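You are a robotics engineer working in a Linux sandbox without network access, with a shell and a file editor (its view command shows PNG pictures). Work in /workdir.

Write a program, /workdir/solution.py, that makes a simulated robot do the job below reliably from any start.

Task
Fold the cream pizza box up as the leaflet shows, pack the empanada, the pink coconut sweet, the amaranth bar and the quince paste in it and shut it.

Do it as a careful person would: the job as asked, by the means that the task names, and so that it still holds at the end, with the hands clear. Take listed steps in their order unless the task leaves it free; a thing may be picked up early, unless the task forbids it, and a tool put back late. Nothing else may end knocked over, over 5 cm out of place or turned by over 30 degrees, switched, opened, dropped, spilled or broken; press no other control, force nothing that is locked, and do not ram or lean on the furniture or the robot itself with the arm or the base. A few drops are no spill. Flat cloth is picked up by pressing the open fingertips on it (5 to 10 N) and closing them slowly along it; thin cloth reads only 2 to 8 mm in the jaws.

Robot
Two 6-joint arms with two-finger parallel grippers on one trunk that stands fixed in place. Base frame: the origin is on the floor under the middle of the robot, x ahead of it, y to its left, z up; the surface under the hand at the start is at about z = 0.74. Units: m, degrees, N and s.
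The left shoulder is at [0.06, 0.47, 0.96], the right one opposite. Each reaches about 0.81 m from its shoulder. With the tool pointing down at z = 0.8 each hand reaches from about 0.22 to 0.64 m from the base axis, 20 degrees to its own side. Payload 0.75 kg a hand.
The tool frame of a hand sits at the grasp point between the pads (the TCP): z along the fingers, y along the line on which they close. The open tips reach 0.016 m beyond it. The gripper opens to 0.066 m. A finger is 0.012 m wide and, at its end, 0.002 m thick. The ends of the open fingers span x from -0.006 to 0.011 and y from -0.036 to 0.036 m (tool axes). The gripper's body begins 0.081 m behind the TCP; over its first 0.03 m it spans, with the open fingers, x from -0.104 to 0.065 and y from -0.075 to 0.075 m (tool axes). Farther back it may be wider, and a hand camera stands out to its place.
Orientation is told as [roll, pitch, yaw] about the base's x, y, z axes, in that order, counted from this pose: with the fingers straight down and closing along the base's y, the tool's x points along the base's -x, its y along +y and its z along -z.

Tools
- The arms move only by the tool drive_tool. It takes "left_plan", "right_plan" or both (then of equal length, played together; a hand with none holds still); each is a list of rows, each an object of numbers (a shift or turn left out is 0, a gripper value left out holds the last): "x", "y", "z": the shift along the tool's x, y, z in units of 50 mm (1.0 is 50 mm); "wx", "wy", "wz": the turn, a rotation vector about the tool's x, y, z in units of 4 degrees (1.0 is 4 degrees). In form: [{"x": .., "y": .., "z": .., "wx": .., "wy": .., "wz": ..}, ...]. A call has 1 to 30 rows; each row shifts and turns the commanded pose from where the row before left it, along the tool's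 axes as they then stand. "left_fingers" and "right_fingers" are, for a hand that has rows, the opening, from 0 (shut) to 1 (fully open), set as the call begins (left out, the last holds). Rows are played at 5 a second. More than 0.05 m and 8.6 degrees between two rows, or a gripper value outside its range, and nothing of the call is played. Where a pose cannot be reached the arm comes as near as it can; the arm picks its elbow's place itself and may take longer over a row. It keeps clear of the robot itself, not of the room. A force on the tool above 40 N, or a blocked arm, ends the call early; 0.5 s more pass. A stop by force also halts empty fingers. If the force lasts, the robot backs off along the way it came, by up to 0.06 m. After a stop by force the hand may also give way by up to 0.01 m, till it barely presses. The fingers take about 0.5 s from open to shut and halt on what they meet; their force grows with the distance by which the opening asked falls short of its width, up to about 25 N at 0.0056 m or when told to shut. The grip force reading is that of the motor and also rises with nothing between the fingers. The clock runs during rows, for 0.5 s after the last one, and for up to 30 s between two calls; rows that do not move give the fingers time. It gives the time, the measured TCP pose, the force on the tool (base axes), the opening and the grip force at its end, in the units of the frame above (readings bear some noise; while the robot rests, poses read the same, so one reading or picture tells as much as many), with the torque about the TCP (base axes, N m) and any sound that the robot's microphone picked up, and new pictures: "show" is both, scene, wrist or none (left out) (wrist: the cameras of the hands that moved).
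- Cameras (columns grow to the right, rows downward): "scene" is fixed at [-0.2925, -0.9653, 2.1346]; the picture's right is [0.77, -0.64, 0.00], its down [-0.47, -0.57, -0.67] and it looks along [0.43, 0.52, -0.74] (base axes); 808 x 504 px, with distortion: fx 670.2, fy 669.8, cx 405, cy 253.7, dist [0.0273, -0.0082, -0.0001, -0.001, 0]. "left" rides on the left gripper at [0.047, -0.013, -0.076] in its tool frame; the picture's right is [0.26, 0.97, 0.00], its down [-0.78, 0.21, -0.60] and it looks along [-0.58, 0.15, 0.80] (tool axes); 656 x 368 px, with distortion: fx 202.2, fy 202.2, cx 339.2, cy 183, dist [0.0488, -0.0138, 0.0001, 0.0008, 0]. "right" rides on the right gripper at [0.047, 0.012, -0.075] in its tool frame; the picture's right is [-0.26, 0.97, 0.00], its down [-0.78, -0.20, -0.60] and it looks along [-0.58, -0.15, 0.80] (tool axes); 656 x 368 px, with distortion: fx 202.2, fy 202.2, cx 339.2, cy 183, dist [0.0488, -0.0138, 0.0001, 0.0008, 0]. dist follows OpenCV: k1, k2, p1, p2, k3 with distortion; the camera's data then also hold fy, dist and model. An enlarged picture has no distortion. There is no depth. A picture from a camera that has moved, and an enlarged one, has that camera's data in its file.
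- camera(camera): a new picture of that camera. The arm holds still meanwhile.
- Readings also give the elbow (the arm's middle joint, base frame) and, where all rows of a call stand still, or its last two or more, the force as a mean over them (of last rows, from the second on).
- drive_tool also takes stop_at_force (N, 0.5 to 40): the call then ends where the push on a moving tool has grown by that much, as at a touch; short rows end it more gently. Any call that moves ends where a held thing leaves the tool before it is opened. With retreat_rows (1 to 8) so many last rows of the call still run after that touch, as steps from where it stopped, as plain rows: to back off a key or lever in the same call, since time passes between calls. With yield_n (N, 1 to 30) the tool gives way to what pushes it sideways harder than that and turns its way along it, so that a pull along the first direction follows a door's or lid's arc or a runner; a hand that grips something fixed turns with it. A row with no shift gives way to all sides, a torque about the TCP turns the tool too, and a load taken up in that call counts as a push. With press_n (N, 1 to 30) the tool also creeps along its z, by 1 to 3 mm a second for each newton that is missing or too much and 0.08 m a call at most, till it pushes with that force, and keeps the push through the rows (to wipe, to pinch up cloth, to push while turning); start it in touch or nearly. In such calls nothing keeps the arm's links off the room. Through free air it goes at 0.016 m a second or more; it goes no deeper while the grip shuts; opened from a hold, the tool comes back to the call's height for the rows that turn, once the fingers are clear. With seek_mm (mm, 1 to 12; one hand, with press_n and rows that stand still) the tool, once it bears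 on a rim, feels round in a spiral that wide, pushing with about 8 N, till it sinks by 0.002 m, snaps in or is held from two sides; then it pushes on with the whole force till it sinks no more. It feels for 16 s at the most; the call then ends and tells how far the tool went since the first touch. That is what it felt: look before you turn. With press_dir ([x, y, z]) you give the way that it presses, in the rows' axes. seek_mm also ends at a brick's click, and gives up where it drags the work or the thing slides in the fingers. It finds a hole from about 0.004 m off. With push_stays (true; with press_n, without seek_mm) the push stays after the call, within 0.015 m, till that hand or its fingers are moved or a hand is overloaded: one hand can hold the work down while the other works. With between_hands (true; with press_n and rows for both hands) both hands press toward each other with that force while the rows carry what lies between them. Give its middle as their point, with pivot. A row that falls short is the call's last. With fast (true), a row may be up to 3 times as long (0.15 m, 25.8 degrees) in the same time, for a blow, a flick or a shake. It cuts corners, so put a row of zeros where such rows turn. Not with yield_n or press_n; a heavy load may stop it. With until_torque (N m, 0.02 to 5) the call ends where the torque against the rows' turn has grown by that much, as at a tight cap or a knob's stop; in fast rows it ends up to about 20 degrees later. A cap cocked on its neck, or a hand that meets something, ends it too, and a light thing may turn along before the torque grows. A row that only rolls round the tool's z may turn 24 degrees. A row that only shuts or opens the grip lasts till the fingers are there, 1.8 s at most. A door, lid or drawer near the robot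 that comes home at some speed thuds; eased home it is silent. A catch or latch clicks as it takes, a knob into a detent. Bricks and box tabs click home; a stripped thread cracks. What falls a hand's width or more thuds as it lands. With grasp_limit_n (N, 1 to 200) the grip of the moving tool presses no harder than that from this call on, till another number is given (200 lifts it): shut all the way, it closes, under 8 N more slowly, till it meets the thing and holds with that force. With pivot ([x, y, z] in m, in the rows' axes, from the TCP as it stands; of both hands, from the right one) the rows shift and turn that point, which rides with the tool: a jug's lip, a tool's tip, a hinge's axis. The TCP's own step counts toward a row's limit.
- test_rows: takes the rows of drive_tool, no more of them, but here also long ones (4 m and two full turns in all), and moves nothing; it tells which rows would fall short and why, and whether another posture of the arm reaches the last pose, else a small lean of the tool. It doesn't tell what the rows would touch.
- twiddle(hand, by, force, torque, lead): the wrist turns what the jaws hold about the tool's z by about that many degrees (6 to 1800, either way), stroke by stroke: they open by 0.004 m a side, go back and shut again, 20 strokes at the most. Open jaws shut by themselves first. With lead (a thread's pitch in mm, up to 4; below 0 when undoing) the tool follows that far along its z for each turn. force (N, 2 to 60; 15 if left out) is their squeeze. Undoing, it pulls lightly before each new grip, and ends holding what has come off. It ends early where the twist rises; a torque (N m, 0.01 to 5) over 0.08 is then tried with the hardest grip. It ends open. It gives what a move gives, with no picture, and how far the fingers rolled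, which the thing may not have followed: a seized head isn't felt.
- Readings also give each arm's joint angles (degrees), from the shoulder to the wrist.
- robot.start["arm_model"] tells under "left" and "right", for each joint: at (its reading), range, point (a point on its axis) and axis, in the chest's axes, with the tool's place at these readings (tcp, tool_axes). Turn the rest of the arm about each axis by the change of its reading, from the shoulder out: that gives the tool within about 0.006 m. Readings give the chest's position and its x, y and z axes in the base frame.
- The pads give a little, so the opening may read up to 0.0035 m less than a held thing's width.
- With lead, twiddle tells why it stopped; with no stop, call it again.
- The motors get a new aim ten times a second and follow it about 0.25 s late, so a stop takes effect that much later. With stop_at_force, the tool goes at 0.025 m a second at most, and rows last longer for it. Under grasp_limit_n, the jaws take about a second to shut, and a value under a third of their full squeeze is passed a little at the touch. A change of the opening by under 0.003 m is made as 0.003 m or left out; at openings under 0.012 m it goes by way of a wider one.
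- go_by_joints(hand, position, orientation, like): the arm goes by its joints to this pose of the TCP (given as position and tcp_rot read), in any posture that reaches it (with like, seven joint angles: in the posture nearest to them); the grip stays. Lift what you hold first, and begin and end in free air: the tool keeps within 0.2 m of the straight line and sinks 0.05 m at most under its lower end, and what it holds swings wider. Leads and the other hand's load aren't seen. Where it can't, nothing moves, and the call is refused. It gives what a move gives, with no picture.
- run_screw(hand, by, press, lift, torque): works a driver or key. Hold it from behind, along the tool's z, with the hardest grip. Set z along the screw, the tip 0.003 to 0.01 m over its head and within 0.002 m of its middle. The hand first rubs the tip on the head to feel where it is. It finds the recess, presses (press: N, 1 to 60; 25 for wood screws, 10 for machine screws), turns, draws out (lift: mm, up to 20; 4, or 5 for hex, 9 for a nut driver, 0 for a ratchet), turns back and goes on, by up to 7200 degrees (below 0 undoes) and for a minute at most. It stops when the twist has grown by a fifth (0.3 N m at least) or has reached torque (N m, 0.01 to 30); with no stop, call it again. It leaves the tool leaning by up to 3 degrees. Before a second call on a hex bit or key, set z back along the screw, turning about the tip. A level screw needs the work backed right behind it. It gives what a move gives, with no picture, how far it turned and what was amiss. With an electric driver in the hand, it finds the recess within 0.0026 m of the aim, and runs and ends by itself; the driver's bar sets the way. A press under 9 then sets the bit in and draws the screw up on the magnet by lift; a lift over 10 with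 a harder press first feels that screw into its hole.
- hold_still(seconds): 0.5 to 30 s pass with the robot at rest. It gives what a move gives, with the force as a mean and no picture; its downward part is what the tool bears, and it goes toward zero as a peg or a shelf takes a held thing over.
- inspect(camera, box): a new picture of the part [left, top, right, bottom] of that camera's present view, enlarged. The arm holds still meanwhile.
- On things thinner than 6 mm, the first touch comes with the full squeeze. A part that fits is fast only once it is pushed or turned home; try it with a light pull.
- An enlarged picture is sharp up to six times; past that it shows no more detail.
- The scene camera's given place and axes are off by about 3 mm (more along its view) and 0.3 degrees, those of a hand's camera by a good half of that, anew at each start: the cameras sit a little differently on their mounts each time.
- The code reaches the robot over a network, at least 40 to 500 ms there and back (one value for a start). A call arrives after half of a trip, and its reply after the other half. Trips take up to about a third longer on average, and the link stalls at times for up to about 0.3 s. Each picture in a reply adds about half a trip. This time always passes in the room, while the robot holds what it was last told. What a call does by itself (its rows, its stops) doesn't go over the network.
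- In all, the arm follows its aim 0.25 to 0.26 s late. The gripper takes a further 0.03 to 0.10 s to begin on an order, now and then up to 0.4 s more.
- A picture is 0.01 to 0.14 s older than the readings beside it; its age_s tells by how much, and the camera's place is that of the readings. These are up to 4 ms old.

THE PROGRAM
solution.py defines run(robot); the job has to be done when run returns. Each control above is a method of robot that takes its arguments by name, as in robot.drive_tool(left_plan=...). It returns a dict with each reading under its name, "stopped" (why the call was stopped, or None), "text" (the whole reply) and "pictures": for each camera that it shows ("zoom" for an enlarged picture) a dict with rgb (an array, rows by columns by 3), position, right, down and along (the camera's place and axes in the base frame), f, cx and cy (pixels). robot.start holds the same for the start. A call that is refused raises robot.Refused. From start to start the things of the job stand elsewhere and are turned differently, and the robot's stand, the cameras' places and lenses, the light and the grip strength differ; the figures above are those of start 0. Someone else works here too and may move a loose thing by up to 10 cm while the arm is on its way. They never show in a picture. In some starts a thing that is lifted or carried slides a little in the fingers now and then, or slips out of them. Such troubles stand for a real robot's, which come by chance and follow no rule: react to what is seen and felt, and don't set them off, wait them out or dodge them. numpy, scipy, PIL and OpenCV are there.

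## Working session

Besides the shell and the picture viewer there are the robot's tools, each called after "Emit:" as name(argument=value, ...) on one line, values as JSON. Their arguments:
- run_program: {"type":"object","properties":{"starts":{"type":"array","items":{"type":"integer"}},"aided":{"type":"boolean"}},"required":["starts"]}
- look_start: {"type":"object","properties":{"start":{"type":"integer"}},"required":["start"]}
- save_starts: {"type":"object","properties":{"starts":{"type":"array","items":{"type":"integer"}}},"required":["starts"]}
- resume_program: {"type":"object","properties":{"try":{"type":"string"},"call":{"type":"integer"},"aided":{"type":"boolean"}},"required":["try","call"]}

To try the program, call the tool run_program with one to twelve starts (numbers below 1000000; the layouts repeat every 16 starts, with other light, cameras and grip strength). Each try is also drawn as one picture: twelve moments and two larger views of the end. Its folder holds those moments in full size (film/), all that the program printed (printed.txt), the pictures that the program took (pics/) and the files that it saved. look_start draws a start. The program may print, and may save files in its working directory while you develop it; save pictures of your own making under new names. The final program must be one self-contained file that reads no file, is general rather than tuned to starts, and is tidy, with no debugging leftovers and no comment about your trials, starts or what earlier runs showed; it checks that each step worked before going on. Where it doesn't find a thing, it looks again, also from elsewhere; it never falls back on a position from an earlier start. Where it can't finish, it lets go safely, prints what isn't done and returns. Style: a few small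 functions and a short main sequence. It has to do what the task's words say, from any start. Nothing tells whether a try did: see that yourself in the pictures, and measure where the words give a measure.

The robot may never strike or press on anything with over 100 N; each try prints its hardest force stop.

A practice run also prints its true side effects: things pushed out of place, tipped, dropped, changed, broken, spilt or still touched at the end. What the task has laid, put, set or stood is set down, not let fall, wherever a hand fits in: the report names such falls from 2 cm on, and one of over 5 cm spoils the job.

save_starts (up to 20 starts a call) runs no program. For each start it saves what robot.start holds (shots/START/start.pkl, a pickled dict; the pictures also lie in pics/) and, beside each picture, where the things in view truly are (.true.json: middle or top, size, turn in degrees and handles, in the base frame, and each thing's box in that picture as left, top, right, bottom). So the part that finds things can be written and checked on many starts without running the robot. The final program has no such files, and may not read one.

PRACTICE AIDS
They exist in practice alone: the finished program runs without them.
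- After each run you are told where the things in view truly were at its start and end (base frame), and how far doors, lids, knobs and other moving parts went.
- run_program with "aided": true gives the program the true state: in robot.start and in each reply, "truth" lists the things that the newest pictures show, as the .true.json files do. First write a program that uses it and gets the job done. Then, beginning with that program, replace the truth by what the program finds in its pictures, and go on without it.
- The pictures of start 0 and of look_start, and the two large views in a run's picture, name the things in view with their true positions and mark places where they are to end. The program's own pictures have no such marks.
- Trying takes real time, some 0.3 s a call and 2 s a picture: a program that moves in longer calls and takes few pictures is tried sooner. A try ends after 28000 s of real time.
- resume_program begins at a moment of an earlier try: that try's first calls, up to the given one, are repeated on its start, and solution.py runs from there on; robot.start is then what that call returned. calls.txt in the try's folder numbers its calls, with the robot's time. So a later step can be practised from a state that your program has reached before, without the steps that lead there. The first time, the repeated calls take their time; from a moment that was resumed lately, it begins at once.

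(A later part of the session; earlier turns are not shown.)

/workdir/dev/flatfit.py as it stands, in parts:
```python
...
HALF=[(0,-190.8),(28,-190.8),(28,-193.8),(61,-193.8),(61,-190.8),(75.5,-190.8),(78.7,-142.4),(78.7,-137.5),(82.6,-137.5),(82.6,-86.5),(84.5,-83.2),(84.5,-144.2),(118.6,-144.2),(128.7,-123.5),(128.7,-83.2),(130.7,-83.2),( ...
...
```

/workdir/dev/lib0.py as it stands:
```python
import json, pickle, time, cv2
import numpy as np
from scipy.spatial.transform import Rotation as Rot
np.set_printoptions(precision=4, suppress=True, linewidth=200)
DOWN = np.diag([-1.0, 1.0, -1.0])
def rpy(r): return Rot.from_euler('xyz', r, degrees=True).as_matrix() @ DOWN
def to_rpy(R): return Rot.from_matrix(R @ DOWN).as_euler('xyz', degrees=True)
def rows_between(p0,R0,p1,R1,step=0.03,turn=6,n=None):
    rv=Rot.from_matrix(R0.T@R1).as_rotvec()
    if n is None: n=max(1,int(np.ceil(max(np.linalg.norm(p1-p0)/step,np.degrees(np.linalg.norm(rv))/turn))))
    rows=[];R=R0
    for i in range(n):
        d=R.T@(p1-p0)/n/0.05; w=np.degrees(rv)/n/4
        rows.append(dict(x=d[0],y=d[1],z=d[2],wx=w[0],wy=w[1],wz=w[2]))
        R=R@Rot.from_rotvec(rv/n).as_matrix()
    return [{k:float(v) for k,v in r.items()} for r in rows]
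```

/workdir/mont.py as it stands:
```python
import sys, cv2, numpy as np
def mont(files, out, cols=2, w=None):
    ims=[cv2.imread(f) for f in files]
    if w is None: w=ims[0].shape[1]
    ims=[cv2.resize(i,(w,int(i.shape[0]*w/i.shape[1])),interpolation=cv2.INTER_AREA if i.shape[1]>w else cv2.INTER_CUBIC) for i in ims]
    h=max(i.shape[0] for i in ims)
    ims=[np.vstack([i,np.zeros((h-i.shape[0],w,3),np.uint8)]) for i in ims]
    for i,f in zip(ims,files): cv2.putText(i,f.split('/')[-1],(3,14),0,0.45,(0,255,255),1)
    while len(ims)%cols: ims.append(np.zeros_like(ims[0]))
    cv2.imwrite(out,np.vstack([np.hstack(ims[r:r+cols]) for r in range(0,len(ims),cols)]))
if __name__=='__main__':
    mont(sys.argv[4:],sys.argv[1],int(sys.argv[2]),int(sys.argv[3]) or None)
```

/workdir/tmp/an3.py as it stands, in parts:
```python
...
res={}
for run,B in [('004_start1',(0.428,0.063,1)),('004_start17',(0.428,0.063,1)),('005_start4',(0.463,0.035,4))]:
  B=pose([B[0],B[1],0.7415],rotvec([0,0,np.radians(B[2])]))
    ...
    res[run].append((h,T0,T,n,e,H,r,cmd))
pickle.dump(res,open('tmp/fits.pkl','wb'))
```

View /workdir/tmp/a.png

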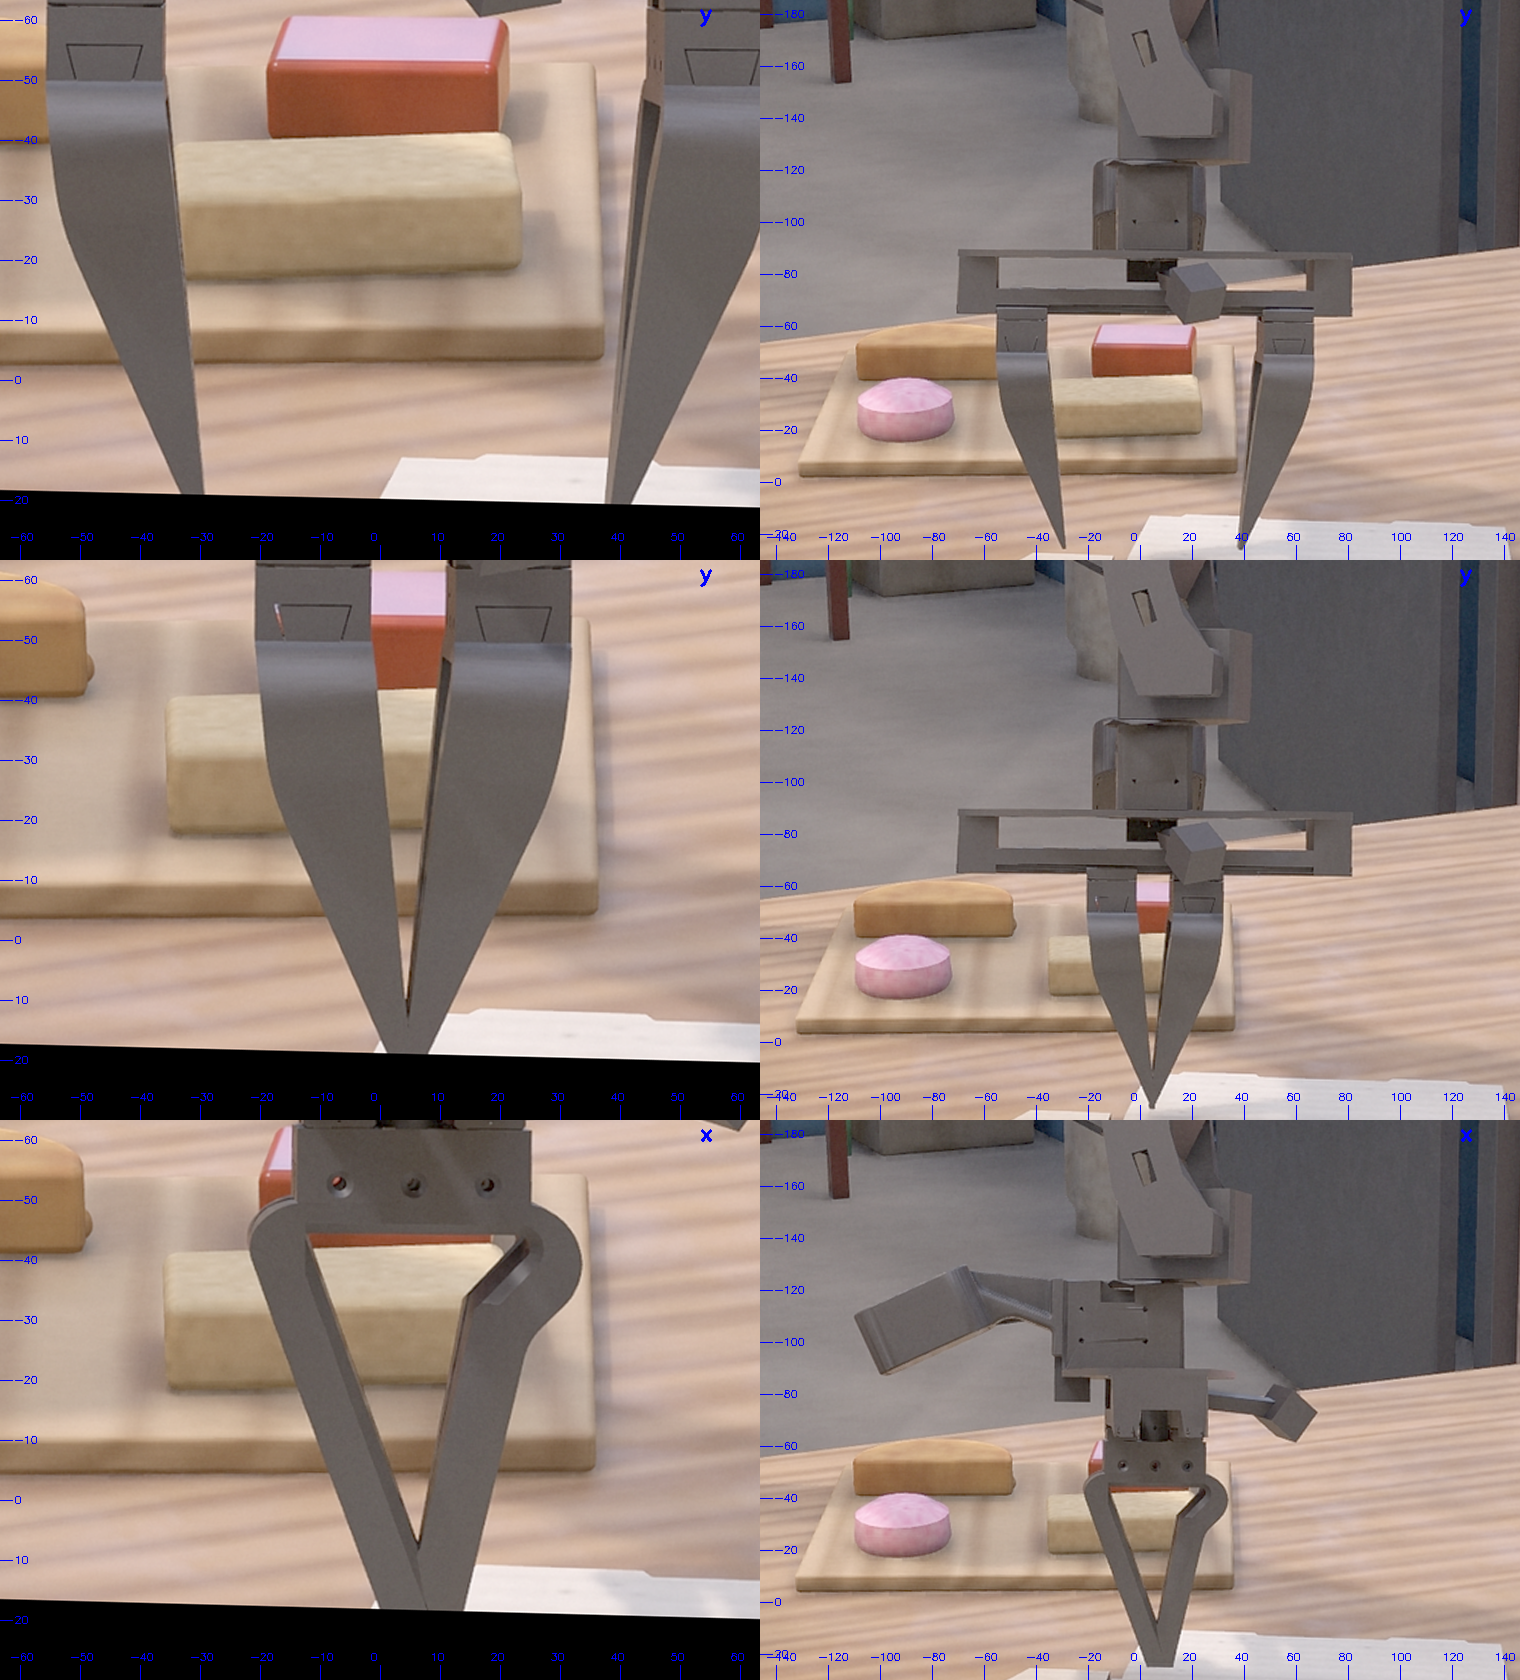

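```bash
cd /workdir
cat > dev/core.py <<'EOF'
import json, pickle, time
import cv2
import numpy as np
from scipy.spatial.transform import Rotation as Rot
np.set_printoptions(precision=1, suppress=True, linewidth=200)
MM = 0.001
DOWN = np.diag([-1.0, 1.0, -1.0])
X, Y, Z = np.eye(3)
LOG = open('log.txt', 'a')
def log(*a): print(*a, file=LOG, flush=True)

def pose(p=(0, 0, 0), R=np.eye(3)):
    T = np.eye(4); T[:3, :3] = R; T[:3, 3] = p
    return T
def rotvec(v): return cv2.Rodrigues(np.asarray(v, float))[0]
def turn(axis, degrees): return rotvec(np.asarray(axis, float) * np.radians(degrees))
def logrot(R): return Rot.from_matrix(R).as_rotvec()
def twist(x): return pose(x[:3], rotvec(x[3:]))
def rpy(r): return Rot.from_euler('xyz', r, degrees=True).as_matrix() @ DOWN
def to_rpy(R): return Rot.from_matrix(R @ DOWN).as_euler('xyz', degrees=True)
def inv(T): return pose(-T[:3, :3].T @ T[:3, 3], T[:3, :3].T)
def apply(T, P): return np.asarray(P) @ T[:3, :3].T + T[:3, 3]
def blend(A, B, s):
    return pose(A[:3, 3] + s * (B[:3, 3] - A[:3, 3]), rotvec(s * logrot(B[:3, :3] @ A[:3, :3].T)) @ A[:3, :3])
def gap(A, B): return np.linalg.norm(A[:3, 3] - B[:3, 3]), np.degrees(np.linalg.norm(logrot(A[:3, :3].T @ B[:3, :3])))

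BAND = np.radians([0.14, 0.47, 0.47, 0.14, 0.24, 0.15])
BAND_PER_LOAD = np.radians([0, 0.085, 0, 0, 0, 0])
SAG_PER_LOAD = np.radians([0, -0.17, -0.05, -0.3, -0.1, 0])
SAG = np.radians([0, -0.1, -0.1, 0, 0, 0])
GIVE = np.radians([0.6, 0.5, 0.5, 1.5, 1.0, 1.5])

class Arm:
    def __init__(self, robot, hand, start):
        self.hand = hand
        model = start['arm_model'][hand]
        chest = np.array(start['chest position'])
        self.use = use = [i for i, (lo, hi) in enumerate(model['range']) if hi > lo]
        self.q0 = np.radians([model['at'][i] for i in use])
        self.lo, self.hi = np.radians([model['range'][i] for i in use]).T
        self.pts = np.array([model['point'][i] for i in use]) + chest
        self.axes = np.array([model['axis'][i] for i in use])
        self.axes /= np.linalg.norm(self.axes, axis=1)[:, None]
        self.T0 = pose(np.array(model['tcp']) + chest, Rot.from_matrix(np.array(model['tool_axes']).T).as_matrix())
        self.offsets, self.base, self.mount = np.zeros(6), np.eye(4), np.eye(4)
        self.way, self.trim = np.zeros(6), np.zeros(6)
        self.read(start)
        self.aim, self.cmd = self.q, self.fk(self.q)
    def fk(self, q, full=False):
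        T = np.eye(4); pts = []; axes = []
        for p, a, d in zip(self.pts, self.axes, q - self.q0):
            pts.append(apply(T, p)); axes.append(T[:3, :3] @ a)
            R = rotvec(a * d)
            T = T @ pose(p - R @ p, R)
        T = T @ self.T0
        return (T, np.array(pts), np.array(axes)) if full else T
    def jac(self, q):
        T, pts, axes = self.fk(q, True)
        return T, np.vstack([np.cross(axes, T[:3, 3] - pts).T, axes.T])
    def ik(self, T, q):
        for _ in range(40):
            Tq, J = self.jac(q)
            e = np.r_[T[:3, 3] - Tq[:3, 3], logrot(T[:3, :3] @ Tq[:3, :3].T)]
            if np.abs(e).max() < 1e-6: break
            d = np.linalg.solve(J.T @ J + 1e-6 * np.eye(6), J.T @ e)
            q = np.clip(q + d * min(1, 0.3 / np.abs(d).max()), self.lo, self.hi)
        return q
    def true(self, q): return self.base @ self.fk(q + self.offsets)
    def joints(self, T, q): return self.ik(inv(self.base) @ T, q + self.offsets) - self.offsets
    @property
    def T(self): return self.true(self.q)
    def read(self, r):
        h = self.hand
        self.q = self.ik(pose(r[h + '_position'], rpy(r[h + '_tcp_rot'])), np.radians(r[h + '_joint angles'])[self.use])
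        self.width, self.squeeze, self.force = r[h + '_grip_width'], r[h + '_grasp_force'], np.array(r[h + '_ft_force'])
    def load(self, q):
        T, p, axes = self.fk(q, True)
        at = np.array([(p[1] + p[2]) / 2, (p[2] + p[3]) / 2, (p[3] + p[4]) / 2, (p[4] + p[5]) / 2, apply(T, [-0.015, 0, -0.11])])
        weight = np.outer([0.8, 0.4, 0.4, 0.2, 0.7], [0, 0, -9.81])
        return np.array([np.cross(at - p[j], weight)[max(j - 1, 0):].sum(0) @ axes[j] for j in range(6)])
    def row(self, q, push=None):
        self.way = np.clip(self.way + (q - self.aim) / np.radians(0.06), -1, 1)
        self.aim = q
        g = self.load(q)
        lead = self.way * (BAND + BAND_PER_LOAD * np.abs(g)) + SAG + SAG_PER_LOAD * g + self.trim
        if push is not None:
            lead = lead + GIVE * (self.jac(q)[1][:3].T @ push)
        T = self.fk(q + lead)
        D = inv(self.cmd) @ T
        self.cmd = T
        return dict(zip(('x', 'y', 'z', 'wx', 'wy', 'wz'), np.r_[D[:3, 3] / 0.05, np.degrees(logrot(D[:3, :3])) / 4].tolist()))

class Rig:
    def __init__(self, robot, start=None):
        self.robot = robot
        self.L, self.R = self.arms = [Arm(robot, h, start or robot.start) for h in ('left', 'right')]
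        self.reply = robot.start
    def take(self, r):
        self.reply = r
        for a in self.arms: a.read(r)
        if r['stopped']: log('STOPPED', r['stopped'])
        return r
    def jump(self, arm, T):
        q = arm.joints(T, arm.q); arm.cmd = arm.fk(q); arm.aim = q; arm.way = np.zeros(6)
        like = np.zeros(7); like[arm.use] = np.degrees(q)
        self.take(self.robot.go_by_joints(hand=arm.hand, position=arm.cmd[:3, 3].tolist(), orientation=to_rpy(arm.cmd[:3, :3]).tolist(), like=like.tolist()))
    def move(self, paths, step=0.025, rate=6, grip={}, push={}, rest=0, **kw):
        """paths: arm -> list of true poses (equal lengths), passed one after the other."""
        paths = {a: (p if isinstance(p, list) else [p]) for a, p in paths.items()}
        last = {a: a.true(a.aim) for a in paths}
        rows = {a: [] for a in paths}
        for k in range(len(next(iter(paths.values())))):
            n = max(1, *[int(np.ceil(max(np.array(gap(last[a], p[k])) / [step, rate]) - 1e-6)) for a, p in paths.items()])
            for a, p in paths.items():
                for i in range(n):
                    T = blend(last[a], p[k], (i + 1) / n)
                    q = a.joints(T, a.aim)
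                    if gap(a.true(q), T)[0] > 1e-3: raise RuntimeError(f'{a.hand} out of reach {T[:3,3]*1000} {np.degrees(q)}')
                    rows[a].append(a.row(q, push.get(a)))
                last[a] = p[k]
        for a in rows: rows[a] += [{}] * rest
        for i in range(0, len(next(iter(rows.values()))), 30):
            args = {a.hand + '_plan': r[i:i + 30] for a, r in rows.items()}
            args.update({a.hand + '_fingers': float(np.clip(w / 0.066, 0, 1)) for a, w in grip.items()})
            r = self.take(self.robot.drive_tool(**args, **kw))
            if 'short' in r['text']: log('SHORT', r['text'].split('\n')[-1])
        return r
    def settle(self, arm, tol=0.6 * MM, tries=4):
        """Trim the command until the read pose is at the aim (free air only)."""
        for _ in range(tries):
            d, a = gap(arm.T, arm.true(arm.aim))
            if d < tol and a < 0.6: break
            e = arm.aim - arm.q
            turned = (np.sign(e) != np.sign(arm.way)) & (np.abs(e) > np.radians(0.05))
            arm.trim = arm.trim + np.where(turned, 0.3, 0.8) * np.clip(e, -0.01, 0.01)
            arm.way = np.where(turned, np.sign(e), arm.way)
            self.take(self.robot.drive_tool(**{arm.hand + '_plan': [arm.row(arm.aim), {}]}))
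        arm.trim = arm.trim * 0.5
EOF
cat > dev/aid.py <<'EOF'
SHORT={'left side':'SL','right side':'SR','left front ear':'FL','right front ear':'FR','left back ear':'BL','right back ear':'BR','front wall':'FW','wall top':'WT','inner wall':'IW','back wall':'BW','lid':'LID','left lid wing':'WL','right lid wing':'WR','lid flap':'LF'}
def truth(r): return {t['name']:t for t in r.get('truth',[])}
def tstr(r):
    T=truth(r); s=''
    b=T.get('cream pizza box')
    if b: s+='box(%d,%d,%d|%d t%d) '%(*np.round(np.array(b['centre'])*1000),b['yaw'],b['tilt'])
    for n,k in SHORT.items():
        t=T.get('cream pizza box '+n)
        if t and abs(t['now'])>0.5: s+='%s%d '%(k,t['now'])
    return s
def true_box(r):
    T=truth(r); b=T['cream pizza box']; c=np.array(b['centre'][:2]); yaw=np.radians(b['yaw'])
    piv={'left side':(-81.5,0),'right side':(81.5,0),'front wall':(0,-86.5),'back wall':(0,86.7)}
    A=[(0,0),(0,1.8)];Bp=[c,T['cream pizza box inside']['top'][:2]] if 'cream pizza box inside' in T else [c,c]
    for n,p in piv.items():
        if 'cream pizza box '+n in T: A.append(p);Bp.append(T['cream pizza box '+n]['pivot'][:2])
    A=np.array(A)/1000;Bp=np.array(Bp); a=A-A.mean(0);bb=Bp-Bp.mean(0)
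    y2=np.arctan2((a[:,0]*bb[:,1]-a[:,1]*bb[:,0]).sum(),(a*bb).sum()) if len(A)>3 else yaw
    yaw=np.clip(y2,yaw-0.0087,yaw+0.0087); R=rotvec([0,0,yaw])
    return pose(np.r_[Bp.mean(0)-R[:2,:2]@A.mean(0),0.74],R)
def zoom_at(rig,p,half=0.15,cam='scene'):
    c=START['pictures']['scene']; v=np.array(p)-c['position']; z=v@c['along']
    u=c['cx']+c['f']*(v@c['right'])/z; w=c['cy']+c['f']*(v@c['down'])/z; h=c['f']*half/z
    return rig.robot.inspect(camera='scene',box=[int(max(0,u-h*1.6)),int(max(0,w-h)),int(min(808,u+h*1.6)),int(min(504,w+h))])
EOF
cat > tmp/cal.py <<'EOF'
import pickle,numpy as np
from scipy.optimize import least_squares
exec(open('dev/core.py').read())
res=pickle.load(open('tmp/fits.pkl','rb')); out={}
for run,s,dB in (('004_start1',1,-0.35),('005_start4',4,0.2)):
  st=pickle.load(open(f'shots/{s}/start.pkl','rb'))
  c=np.array([0.428,0.063,0.74]) if s==1 else np.array([0.463,0.035,0.74])
  F=pose(c,turn(Z,dB))@pose(-c)
  for h in ('left','right'):
    a=Arm(None,h,st); D=[]
    for hh,T0,T,n,e,H,r,cmd in res[run]:
        a.read(r)
        if hh==h and n>130 and e<0.3: D.append((a.q,T0,F@T,H))
    S=np.array([1e-3,1e-3,1e-3,.01745,.01745,.01745]); sh=pose(a.pts[1])
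    def resid(x):
        o=[]
        for q,T0,T,H in D:
            M=sh@twist(x[6:12]*S)@inv(sh)@a.fk(q+np.radians(x[:6]))@inv(a.fk(q))@T0@twist(x[12:]*S); E=inv(T)@M
            o.append(np.linalg.solve(np.linalg.cholesky(np.linalg.inv(H)*4+np.diag([2e-4]*3+[1e-3]*3)**2),np.r_[E[:3,3],logrot(E[:3,:3])]))
        return np.r_[np.concatenate(o),x[:6]/3,x[6:12]/[4,4,4,.3,.3,.3],x[12:]/[1.5,1.5,1.5,.2,.2,.2]]
    r=least_squares(resid,np.zeros(18),loss='soft_l1'); x=r.x; print(s,h,len(D),'%.0f'%r.cost,x.round(2))
    out[s,h]=(np.radians(x[:6]).tolist(),(sh@twist(x[6:12]*S)@inv(sh)).tolist())
open('dev/cal.py','w').write('CAL='+repr(out)+'\n')
EOF
python3 tmp/cal.py; rm -f log.txt
cat > dev/e1.py <<'EOF'
TIP=np.array([0.003,0,0.016])
def run(robot):
    global START; START=robot.start
    rig=Rig(robot); L,R=rig.arms
    for a in rig.arms: a.offsets,a.base=map(np.array,CAL[1,a.hand])
    B=true_box(robot.start)
    def at(p,Rm,y=0):
        Rm=B[:3,:3]@Rm; return pose(apply(B,np.array(p)*MM)-Rm@(TIP+[0,y*MM,0]),Rm)
    def show(tag,a=L):
        T=inv(B)@a.T; w=a.width/2
        log(tag,'t',rig.reply['time'],'tip+',apply(T,TIP+[0,w,0])/MM,'tip-',apply(T,TIP-[0,w,0])/MM,'w %.1f sq %.1f'%(a.width/MM,a.squeeze),'F',a.force,'e',np.degrees(a.ik(a.cmd,a.q)-a.q),tstr(rig.reply))
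    R0=turn(Z,-90)@DOWN   # tool y along +u
    rig.jump(R,pose([0.3,-0.3,0.95],DOWN))
    rig.jump(L,at([-100,20,120],R0))
    robot.camera(camera='scene')
    Rr=lambda phi: turn(Y,phi)@R0
    rig.move({L:at([-68,20,15],Rr(-2.6),33)});show('hover'); rig.settle(L); show('settled')
    rig.move({L:at([-68,20,3],Rr(-2.6),33)},step=0.004);show('down')
    for F in (2,4,6,8): rig.move({L:at([-68,20,3],Rr(-2.6),33)},push={L:-Z*F});show('press %d'%F)
    rig.move({L:at([-68,20,3],Rr(-2.6),33)},push={L:-Z*8},grip={L:0},grasp_limit_n=3,rest=4,show='wrist');show('close')
    zoom_at(rig,apply(B,[-0.1,0.02,0.02]),0.07)
    for phi in (5,12,20,28,36):
        rig.move({L:at([-68,20,3],Rr(phi),L.width/2/MM)},push={L:-Z*8},rate=4);show('roll %d'%phi)
    zoom_at(rig,apply(B,[-0.1,0.02,0.02]),0.07)
    rig.move({L:at([-68,20,3],Rr(phi),L.width/2/MM)},push={L:-Z*8},grip={L:0.066},rest=3);show('open')
    rig.move({L:at([-68,20,60],Rr(phi),33)},rest=3);show('up')
    for i in range(2): rig.take(robot.hold_still(seconds=5)); show('wait')
EOF
cat > mk.sh <<'EOF'
#!/bin/bash
cd /workdir/dev; cat "$@" > ../solution.py; python3 -m py_compile ../solution.py; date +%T
EOF
chmod +x mk.sh; ./mk.sh core.py aid.py cal.py e1.py
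```

```text
1 left 24 12 [ 0.5  0.2  0.3 -2.   0.2 -0.9  0.6 -4.1  0.6  0.2 -0.4 -0.  -2.1  0.8  0.7 -0.   0.1  0.1]
1 right 20 16 [-1.1  0.3 -0.2  3.6  2.4 -0.5  9.  -5.7  1.1  0.4  0.  -0.   1.6  0.5 -0.6 -0.1  0.  -0. ]
4 left 16 8 [ 0.   0.1 -0.1 -0.3  0.7  3.   1.7 -2.2  0.7 -0.   0.1 -0.   0.8 -0.4 -4.5  0.  -0.  -0. ]
4 right 13 9 [ 0.7  0.4 -0.4 -2.3  1.8 -1.9  6.1  1.   1.6 -0.1  0.1  0.   1.1 -0.8  0.5 -0.2 -0.  -0. ]
11:14:10
```

Emit:
run_program(starts=[1], aided=true)

```text
start 1: the program crashed; ended at 29 s after 23 calls; force stops 1, the hardest at 42 N; side effects: none; picture: runs/007_start1/film.png
truly, at the start (base frame, m): cream pizza box middle [0.428, 0.063, 0.741], turned 1.0 degrees; empanada middle [0.444, -0.359, 0.759], turned -163.0 degrees; cream pizza box inside top [0.428, 0.065, 0.743], turned 1.0 degrees; pink coconut sweet middle [0.413, -0.279, 0.759], turned 107.0 degrees; amaranth bar middle [0.512, -0.249, 0.758], turned -167.0 degrees; quince paste middle [0.542, -0.328, 0.758], turned -159.0 degrees; cream pizza box left side middle [0.322, 0.062, 0.741], turned to 0.0 degrees (shut 90.0, open 0.0); sweets board middle [0.478, -0.303, 0.744], turned 107.0 degrees; cream pizza box left front ear middle [0.323, -0.05, 0.741], turned to -0.0 degrees (shut 90.0, open 0.0); cream pizza box front wall middle [0.429, -0.048, 0.741], turned to -0.0 degrees (shut 90.0, open 0.0); cream pizza box wall top middle [0.429, -0.076, 0.741], turned to -0.0 degrees (shut 90.0, open 0.0); cream pizza box left back ear middle [0.321, 0.173, 0.741], turned to 0.0 degrees (shut 90.0, open 0.0); cream pizza box back wall middle [0.427, 0.175, 0.741], turned to -0.0 degrees (shut 90.0, open 0.0); cream pizza box inner wall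 middle [0.43, -0.103, 0.741], turned to 0.0 degrees (shut 90.0, open 0.0); cream pizza box right side middle [0.534, 0.065, 0.741], turned to 0.0 degrees (shut 90.0, open 0.0); cream pizza box right front ear middle [0.535, -0.048, 0.741], turned to -0.0 degrees (shut 90.0, open 0.0)
truly, at the end (base frame, m): cream pizza box middle [0.43, 0.059, 0.741], turned 0.0 degrees; empanada middle [0.444, -0.359, 0.759], turned -163.0 degrees; cream pizza box inside top [0.43, 0.061, 0.743], turned 0.0 degrees; pink coconut sweet middle [0.413, -0.279, 0.759], turned 107.0 degrees; amaranth bar middle [0.512, -0.249, 0.758], turned -167.0 degrees; quince paste middle [0.542, -0.328, 0.758], turned -159.0 degrees; cream pizza box left side middle [0.324, 0.059, 0.742], turned to 1.2 degrees (shut 90.0, open 0.0); cream pizza box left back ear middle [0.324, 0.169, 0.742], turned to 0.0 degrees (shut 90.0, open 0.0); cream pizza box back wall middle [0.43, 0.171, 0.741], turned to 0.0 degrees (shut 90.0, open 0.0); cream pizza box left front ear middle [0.325, -0.054, 0.742], turned to 0.1 degrees (shut 90.0, open 0.0); cream pizza box front wall middle [0.431, -0.052, 0.742], turned to 0.2 degrees (shut 90.0, open 0.0); cream pizza box wall top middle [0.432, -0.08, 0.742], turned to 0.0 degrees (shut 90.0, open 0.0); cream pizza box right side middle [0.537, 0.06, 0.742], turned to 0.0 degrees (shut 90.0, open 0.0); cream pizza box inner wall middle [0.432, -0.107, 0.742], turned to -0.0 degrees (shut 90.0, open 0.0); cream pizza box right back ear middle [0.536, 0.171, 0.742], turned to 0.1 degrees (shut 90.0, open 0.0); cream pizza box left lid wing middle [0.333, 0.279, 0.742], turned to 0.0 degrees (shut 90.0, open 0.0)
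truly, parts that move: cream pizza box left side turns from 90 (shut) to 0 (open) degrees: 0 at the start, 0 to 1.3 on the way, 1.2 at the end; cream pizza box left front ear turns from 90 (shut) to 0 (open) degrees: -0 at the start, -0 to 0.1 on the way, 0.1 at the end; cream pizza box front wall turns from 90 (shut) to 0 (open) degrees: -0 at the start, -0 to 0.2 on the way, 0.2 at the end; cream pizza box wall top turns from 90 (shut) to 0 (open) degrees: -0 at the start, -0 to -0 on the way, 0 at the end; cream pizza box left back ear turns from 90 (shut) to 0 (open) degrees: 0 at the start, 0 to 0 on the way, 0 at the end; cream pizza box back wall turns from 90 (shut) to 0 (open) degrees: -0 at the start, -0 to 0.1 on the way, 0 at the end; cream pizza box inner wall turns from 90 (shut) to 0 (open) degrees: 0 at the start, 0 to 0 on the way, -0 at the end; cream pizza box right side turns from 90 (shut) to 0 (open) degrees: 0 at the start, 0 to 0 on the way, 0 at the end
Traceback (most recent call last):
  File "solution.py", line 189, in run
    rig.move({L:at([-68,20,60],Rr(phi),33)},rest=3);show('up')
    ~~~~~~~~^^^^^^^^^^^^^^^^^^^^^^^^^^^^^^^^^^^^^^^
  File "solution.py", line 125, in move
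    r = self.take(self.robot.drive_tool(**args, **kw))
                  ~~~~~~~~~~~~~~~~~~~~~^^^^^^^^^^^^^^
Refused: row 1 steps farther than a row can; nothing moved
```

```bash
cd /workdir; D=$(ls -td runs/*/ | head -1); cat $D/log.txt; python3 mont.py tmp/a.png 3 600 $(ls $D/pics/*.png | grep -v -e 000_ -e scene)
```

```text
hover t 5.1 tip+ [-67.   20.7  16.1] tip- [-132.9   20.8   13.2] w 66.0 sq 0.1 F [ 2.4 -3.4  3.5] e [ 0.3 -0.1  0.1 -0.3 -0.2  0.6] box(428,63,741|1 t0) 
settled t 9.4 tip+ [-68.4  19.7  14.6] tip- [-134.3   19.6   11.8] w 66.0 sq 0.1 F [-7.8 11.9  2.1] e [-0.1 -0.3 -0.6  0.1 -0.  -0.1] box(428,63,741|1 t0) 
down t 10.7 tip+ [-66.1  16.1   5.6] tip- [-132.    16.2    2.2] w 66.0 sq 0.0 F [-1.1  0.3  4.5] e [-0.2 -0.2 -0.1  0.1 -0.2  0.2] box(428,63,741|1 t0) 
press 2 t 11.6 tip+ [-66.9  17.1   3.4] tip- [-132.8   17.1    0.3] w 66.0 sq 0.1 F [ 1.6 -3.3 10.1] e [-0.1  0.1  0.1 -0.  -0.1  0.1] box(428,63,741|1 t0) 
press 4 t 12.4 tip+ [-67.   17.    3.3] tip- [-132.7   17.     0.2] w 65.8 sq 0.1 F [ 5.5 -6.4 15.6] e [-0.1  0.6  0.3 -0.1  0.   0.2] box(428,63,741|1 t0) 
press 6 t 13.3 tip+ [-67.3  17.1   3.2] tip- [-132.8   17.1    0.2] w 65.6 sq 0.0 F [-0.8  0.3 15.1] e [-0.1  1.   0.5 -0.2 -0.   0.3] box(428,63,741|1 t0) 
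press 8 t 14.2 tip+ [-67.6  17.2   3.1] tip- [-132.7   17.     0.1] w 65.2 sq 0.0 F [ 7.4 -8.8 21.3] e [-0.1  1.5  0.7 -0.2  0.   0.2] box(428,63,741|1 t0) 
close t 20.7 tip+ [-69.2  17.3   3.1] tip- [-132.2   17.2    0.2] w 63.0 sq 2.2 F [ 2.9 -6.6 20.3] e [-0.1  1.6  0.5 -0.3  0.2  0.2] box(427,63,741|1 t0) 
roll 5 t 22.8 tip+ [-71.8  19.1   3.2] tip- [-122.5   19.6    7.2] w 50.8 sq 1.3 F [-0.4  0.  15.8] e [-0.1  1.6  0.3  0.4  0.6  0.4] box(424,65,741|1 t0) SL1 
roll 12 t 23.9 tip+ [-75.1  20.7   3.5] tip- [-108.6   20.9   10.5] w 34.2 sq 0.3 F [-4.5  5.9 16.2] e [ 0.   1.8 -0.4 -0.3  0.9  0.5] box(421,66,741|0 t0) SL1 
roll 20 t 25.0 tip+ [-76.9  21.4   3.6] tip- [-93.1  21.5   9.5] w 17.2 sq 0.1 F [-8.7  9.8 18.7] e [-0.2  1.6 -0.3 -0.   0.1 -0.1] box(419,67,741|0 t0) SL1 
roll 28 t 26.1 tip+ [-81.1  22.6   3.1] tip- [-81.1  22.6   3.1] w 0.0 sq 15.9 F [-14.1  13.8  20.6] e [-0.4  1.6 -0.9 -0.4 -0.2 -0.6] box(414,68,741|0 t0) SL1 
roll 36 t 27.1 tip+ [-76.5  19.4   3.5] tip- [-76.5  19.4   3.5] w 0.0 sq 16.2 F [-22.7  17.5  25.6] e [-0.9  1.6 -0.3 -0.8 -1.4 -0.3] box(419,64,741|0 t0) SL1 
STOPPED stopped in row 1 (left hand): the force on the tool passed its limit at 42 N (the readings are from after the stop); the commanded pose is now the measured one
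open t 28.3 tip+ [-65.3  14.    3.9] tip- [-94.2  14.2  26.7] w 36.8 sq 0.1 F [ 4.3 -4.4 11.1] e [-0.9  2.1  0.4 -2.4 -2.8 -0.6] box(430,59,741|0 t0) SL1 
```

View /workdir/tmp/a.png

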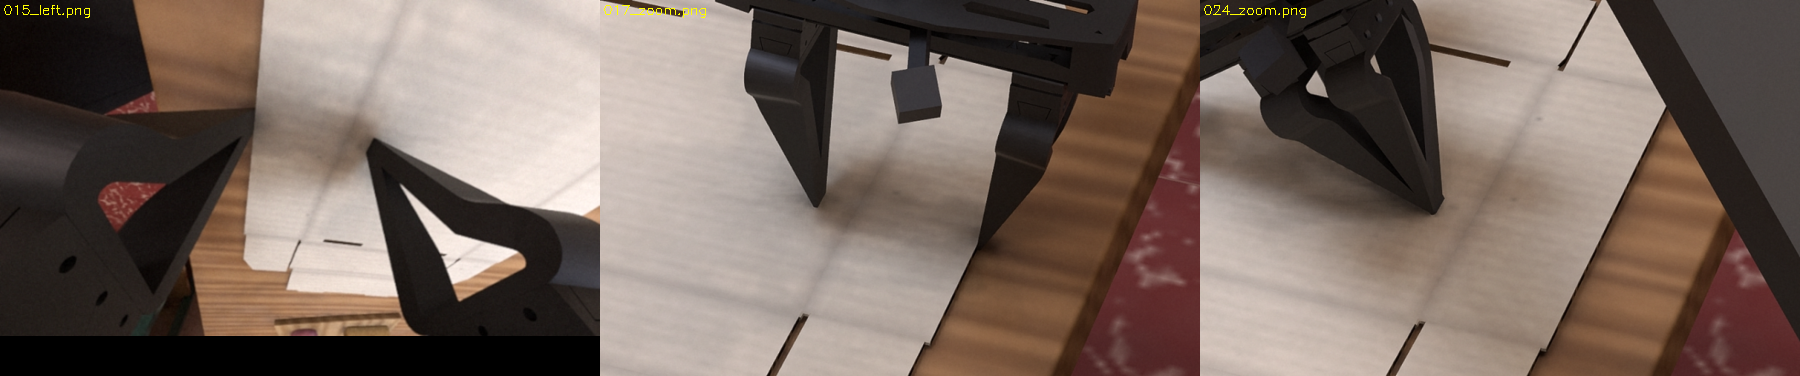

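```bash
cd /workdir; python3 - <<'EOF'
s=open('dev/core.py').read()
s=s.replace("GIVE = np.radians([0.6, 0.5, 0.5, 1.5, 1.0, 1.5])","GIVE = np.radians([0.6, 0.23, 0.25, 1.5, 1.0, 1.5])")
s=s.replace("""        if r['stopped']: log('STOPPED', r['stopped'])
""","""        if r['stopped']:
            log('STOPPED', r['stopped'])
            for a in self.arms:
                if a.hand + ' hand' in r['stopped']: a.aim, a.cmd = a.q, a.fk(a.q)
""")
s=s.replace("arm.trim = arm.trim * 0.5","arm.trim = arm.trim * 0")
open('dev/core.py','w').write(s)
EOF
cat > dev/e1.py <<'EOF'
TIP=np.array([0.003,0,0.016])
def run(robot):
    global START; START=robot.start
    rig=Rig(robot); L,R=rig.arms
    for a in rig.arms: a.offsets,a.base=map(np.array,CAL[1,a.hand])
    B=true_box(robot.start)
    def at(p,Rm,y=0):
        Rm=B[:3,:3]@Rm; return pose(apply(B,np.array(p)*MM)-Rm@(TIP+[0,y*MM,0]),Rm)
    def show(tag,a=L):
        T=inv(B)@a.T; w=a.width/2
        log(tag,'tip+',apply(T,TIP+[0,w,0])/MM,'tip-',apply(T,TIP-[0,w,0])/MM,'w %.1f sq %.1f'%(a.width/MM,a.squeeze),'Fz',a.force[2],tstr(rig.reply))
    R0=turn(Z,-90)@DOWN   # tool y along +u
    rig.jump(R,pose([0.3,-0.3,0.95],DOWN))
    rig.jump(L,at([-100,20,120],R0))
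    robot.camera(camera='scene')
    Rr=lambda phi: turn(Y,phi)@R0
    for lim in (6,12):
        log('--- limit',lim)
        B=true_box(rig.reply)
        P={L:-Z*16}
        rig.move({L:at([-68,20,15],Rr(-3.5),33)},grip={L:0.066},grasp_limit_n=200);show('hover')
        rig.move({L:at([-68,20,3],Rr(-3.5),33)},step=0.004);show('down')
        rig.move({L:at([-68,20,3],Rr(-3.5),33)},push=P);show('press')
        rig.move({L:at([-68,20,3],Rr(-3.5),33)},push=P,grip={L:0.03},grasp_limit_n=lim,rest=2);show('close')
        for phi in (-2,-1,0,1,3,6,10,15,22,30):
            rig.move({L:at([-68,20,3],Rr(phi),L.width/2/MM)},push=P,rate=4);show('roll %d'%phi)
            if L.width<0.04: break
        zoom_at(rig,apply(B,[-0.1,0.02,0.02]),0.07)
        rig.move({L:at([-68,20,5],Rr(phi),33)},grip={L:0.066},rest=3);show('open')
        rig.move({L:at([-68,20,60],Rr(phi),33)},rest=3);show('up')
        rig.take(robot.hold_still(seconds=5)); show('wait')
        if truth(rig.reply)['cream pizza box left side']['now']>5: break
EOF
./mk.sh core.py aid.py cal.py e1.py
```

```text
11:15:47
```

Emit:
run_program(starts=[1], aided=true)

```text
start 1: the program ran to its end; ended at 33 s after 21 calls; force stops 0; side effects: none; picture: runs/008_start1/film.png
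truly, at the start (base frame, m): cream pizza box middle [0.428, 0.063, 0.741], turned 1.0 degrees; empanada middle [0.444, -0.359, 0.759], turned -163.0 degrees; cream pizza box inside top [0.428, 0.065, 0.743], turned 1.0 degrees; pink coconut sweet middle [0.413, -0.279, 0.759], turned 107.0 degrees; amaranth bar middle [0.512, -0.249, 0.758], turned -167.0 degrees; quince paste middle [0.542, -0.328, 0.758], turned -159.0 degrees; cream pizza box left side middle [0.322, 0.062, 0.741], turned to 0.0 degrees (shut 90.0, open 0.0); sweets board middle [0.478, -0.303, 0.744], turned 107.0 degrees; cream pizza box left front ear middle [0.323, -0.05, 0.741], turned to -0.0 degrees (shut 90.0, open 0.0); cream pizza box front wall middle [0.429, -0.048, 0.741], turned to -0.0 degrees (shut 90.0, open 0.0); cream pizza box wall top middle [0.429, -0.076, 0.741], turned to -0.0 degrees (shut 90.0, open 0.0); cream pizza box left back ear middle [0.321, 0.173, 0.741], turned to 0.0 degrees (shut 90.0, open 0.0); cream pizza box back wall middle [0.427, 0.175, 0.741], turned to -0.0 degrees (shut 90.0, open 0.0); cream pizza box inner wall middle [0.43, -0.103, 0.741], turned to 0.0 degrees (shut 90.0, open 0.0); cream pizza box right side middle [0.534, 0.065, 0.741], turned to 0.0 degrees (shut 90.0, open 0.0); cream pizza box right front ear middle [0.535, -0.048, 0.741], turned to -0.0 degrees (shut 90.0, open 0.0)
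truly, at the end (base frame, m): cream pizza box middle [0.439, 0.061, 0.742], turned 1.0 degrees; empanada middle [0.444, -0.359, 0.759], turned -163.0 degrees; cream pizza box inside top [0.439, 0.062, 0.743], turned 1.0 degrees; pink coconut sweet middle [0.413, -0.279, 0.759], turned 107.0 degrees; amaranth bar middle [0.512, -0.249, 0.758], turned -167.0 degrees; quince paste middle [0.542, -0.328, 0.758], turned -159.0 degrees; cream pizza box left side middle [0.333, 0.059, 0.745], turned to 8.2 degrees (shut 90.0, open 0.0); cream pizza box left back ear middle [0.332, 0.17, 0.745], turned to 0.0 degrees (shut 90.0, open 0.0); cream pizza box left front ear middle [0.334, -0.053, 0.745], turned to 0.0 degrees (shut 90.0, open 0.0); cream pizza box back wall middle [0.437, 0.172, 0.741], turned to -0.0 degrees (shut 90.0, open 0.0); cream pizza box front wall middle [0.44, -0.051, 0.742], turned to 0.1 degrees (shut 90.0, open 0.0); cream pizza box wall top middle [0.44, -0.079, 0.742], turned to 0.0 degrees (shut 90.0, open 0.0); cream pizza box left lid wing middle [0.34, 0.28, 0.742], turned to 0.0 degrees (shut 90.0, open 0.0); cream pizza box right side middle [0.545, 0.062, 0.742], turned to 0.0 degrees (shut 90.0, open 0.0); cream pizza box inner wall middle [0.441, -0.106, 0.742], turned to -0.0 degrees (shut 90.0, open 0.0); cream pizza box lid middle [0.436, 0.278, 0.741], turned to 0.0 degrees (shut 90.0, open 0.0)
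truly, parts that move: cream pizza box left side turns from 90 (shut) to 0 (open) degrees: 0 at the start, 0 to 26.5 on the way, 8.2 at the end; cream pizza box left front ear turns from 90 (shut) to 0 (open) degrees: -0 at the start, -0 to -0 on the way, 0 at the end; cream pizza box front wall turns from 90 (shut) to 0 (open) degrees: -0 at the start, -0 to 0.1 on the way, 0.1 at the end; cream pizza box wall top turns from 90 (shut) to 0 (open) degrees: -0 at the start, -0 to -0 on the way, 0 at the end; cream pizza box left back ear turns from 90 (shut) to 0 (open) degrees: 0 at the start, 0 to 0 on the way, 0 at the end; cream pizza box back wall turns from 90 (shut) to 0 (open) degrees: -0 at the start, -0 to -0 on the way, -0 at the end; cream pizza box inner wall turns from 90 (shut) to 0 (open) degrees: 0 at the start, 0 to 0 on the way, -0 at the end; cream pizza box right side turns from 90 (shut) to 0 (open) degrees: 0 at the start, 0 to 0 on the way, 0 at the end
```

```bash
cd /workdir; D=$(ls -td runs/*/ | head -1); cat $D/log.txt; python3 mont.py tmp/a.png 3 600 $(ls $D/pics/*.png | grep -v -e 000_ -e scene)
```

```text
--- limit 6
hover tip+ [-67.3  20.8  15.7] tip- [-133.2   20.9   11.8] w 66.0 sq 0.1 Fz 3.5 box(428,63,741|1 t0) 
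down tip+ [-67.9  21.6   3.9] tip- [-133.8   21.6    0.1] w 66.0 sq 0.0 Fz 9.3 box(428,63,741|1 t0) 
press tip+ [-68.6  21.5   3.8] tip- [-133.7   21.6   -0. ] w 65.2 sq 0.1 Fz 23.1 box(428,63,741|1 t0) 
close tip+ [-80.8  21.    3. ] tip- [-133.5   21.3    0.2] w 52.8 sq 4.5 Fz 23.7 box(426,63,741|0 t0) 
roll -2 tip+ [-78.6  20.3   2.8] tip- [-130.1   20.5    1.8] w 51.6 sq 5.9 Fz 22.9 box(428,62,741|1 t0) SL2 
roll -1 tip+ [-78.   20.1   2.9] tip- [-129.6   20.3    2.5] w 51.6 sq 5.9 Fz 23.3 box(429,62,741|1 t0) SL2 
roll 0 tip+ [-77.8  20.3   3. ] tip- [-129.4   20.5    3.5] w 51.6 sq 5.7 Fz 22.9 box(429,62,741|1 t0) SL3 
roll 1 tip+ [-76.9  19.6   3. ] tip- [-128.4   19.8    4.4] w 51.6 sq 5.8 Fz 23.1 box(430,62,741|1 t0) SL4 
roll 3 tip+ [-76.9  19.6   3.2] tip- [-128.2   19.8    6.5] w 51.4 sq 5.4 Fz 21.5 box(430,62,741|1 t0) SL7 
roll 6 tip+ [-76.9  19.6   3.1] tip- [-127.8   19.9    8.6] w 51.2 sq 5.6 Fz 21.1 box(430,61,741|1 t0) SL9 
roll 10 tip+ [-76.7  19.6   3.3] tip- [-127.1   19.8   12.3] w 51.2 sq 5.3 Fz 20.9 box(430,61,741|1 t0) SL13 
roll 15 tip+ [-75.9  19.1   3.3] tip- [-125.    19.4   16.4] w 50.8 sq 4.0 Fz 21.0 box(431,61,741|1 t0) SL19 
roll 22 tip+ [-75.1  19.1   3.2] tip- [-121.8   19.4   22. ] w 50.4 sq 4.0 Fz 23.5 box(431,61,741|1 t0) SL26 
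roll 30 tip+ [-75.5  20.1   3.4] tip- [-101.9   20.3   18.1] w 30.2 sq 0.1 Fz 17.6 box(432,62,741|0 t0) SL8 
open tip+ [-69.6  20.1   4.6] tip- [-126.8   20.    37.6] w 66.0 sq 0.0 Fz -5.8 box(439,61,742|1 t0) SL8 
up tip+ [-68.7  19.4  60.1] tip- [-125.9   19.6   93.1] w 66.0 sq 0.1 Fz -6.4 box(439,61,742|1 t0) SL8 
wait tip+ [-67.6  18.3  62.7] tip- [-124.9   18.6   95.4] w 66.0 sq 0.0 Fz -5.8 box(439,61,742|1 t0) SL8 
```

```bash
cd /workdir; cat > dev/e1.py <<'EOF'
TIP=np.array([0.003,0,0.016])
def run(robot):
    global START; START=robot.start
    rig=Rig(robot); L,R=rig.arms
    for a in rig.arms: a.offsets,a.base=map(np.array,CAL[1,a.hand])
    B=true_box(robot.start)
    def at(p,Rm,y=0):
        Rm=B[:3,:3]@Rm; return pose(apply(B,np.array(p)*MM)-Rm@(TIP+[0,y*MM,0]),Rm)
    def show(tag,a=L):
        T=inv(true_box(rig.reply))@a.T; w=a.width/2
        log(tag,'A',apply(T,TIP+[0,w,0])/MM,'B',apply(T,TIP-[0,w,0])/MM,'w %.1f sq %.1f'%(a.width/MM,a.squeeze),'Fz',a.force[2],tstr(rig.reply))
    R0=turn(Z,-90)@DOWN   # tool y along +u
    rig.jump(R,pose([0.3,-0.3,0.95],DOWN))
    rig.jump(L,at([-100,20,120],R0))
    robot.camera(camera='scene')
    Rr=lambda phi: turn(Y,phi)@R0
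    P={L:-Z*12}
    A=[-77,10,3]; U=[-77,10,15]
    rig.move({L:at(U,Rr(-3.3),29)},grip={L:0.058},grasp_limit_n=200)
    rig.move({L:at(A,Rr(-3.3),29)},step=0.004)
    rig.move({L:at(A,Rr(-3.3),29)},push=P);show('press')
    rig.move({L:at(A,Rr(-3.3),27)},push=P,grip={L:0.03},grasp_limit_n=10,rest=2);show('close')
    for phi in (10,20,30,38,45):
        rig.move({L:at(A,Rr(phi),L.width/2/MM)},push=P,rate=3);show('roll %d'%phi)
        if L.width<0.04: break
    zoom_at(rig,apply(B,[-0.1,0.02,0.02]),0.09)
    for k in range(2):
        rig.move({L:at([-75,10,6],Rr(phi),30)},grip={L:0.06},rest=1);show('open')
        B=true_box(rig.reply)
        rig.move({L:at([-76,10,6],Rr(0),30)});show('back')
        rig.move({L:at(A,Rr(0),30)},push=P);show('press')
        for w in (50,40,30,20,10,0):
            if w>L.width/MM: continue
            rig.move({L:at(A,Rr(0),w/2+1.5)},push=P,grip={L:w*MM},rest=1);show('close %d'%w)
            if L.width>(w+4)*MM: break
        if L.width<0.01: break
        for phi in (15,30):
            rig.move({L:at(A,Rr(phi),L.width/2/MM)},push=P,rate=3,grip={L:0});show('roll %d'%phi)
    zoom_at(rig,apply(B,[-0.1,0.02,0.02]),0.09)
    A=[-79.5,10,3]
    for phi in (0,10,20,30):
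        rig.move({L:at(A,Rr(phi),1.5)},push={L:-Z*5},rate=3,grip={L:0},rest=2);show('tilt %d'%phi)
        rig.move({L:at([-81.5,10,8],Rr(phi/2-10),0)},grip={L:0.03},rest=2);show('open')
        rig.take(robot.hold_still(seconds=4)); show('wait')
        B=true_box(rig.reply)
    rig.move({L:at([-81.5,10,80],Rr(0),0)});show('up')
    for i in range(3): rig.take(robot.hold_still(seconds=20)); show('wait')
    zoom_at(rig,apply(B,[-0.1,0.02,0.02]),0.09)
EOF
./mk.sh core.py aid.py cal.py e1.py
```

```text
11:18:00
```

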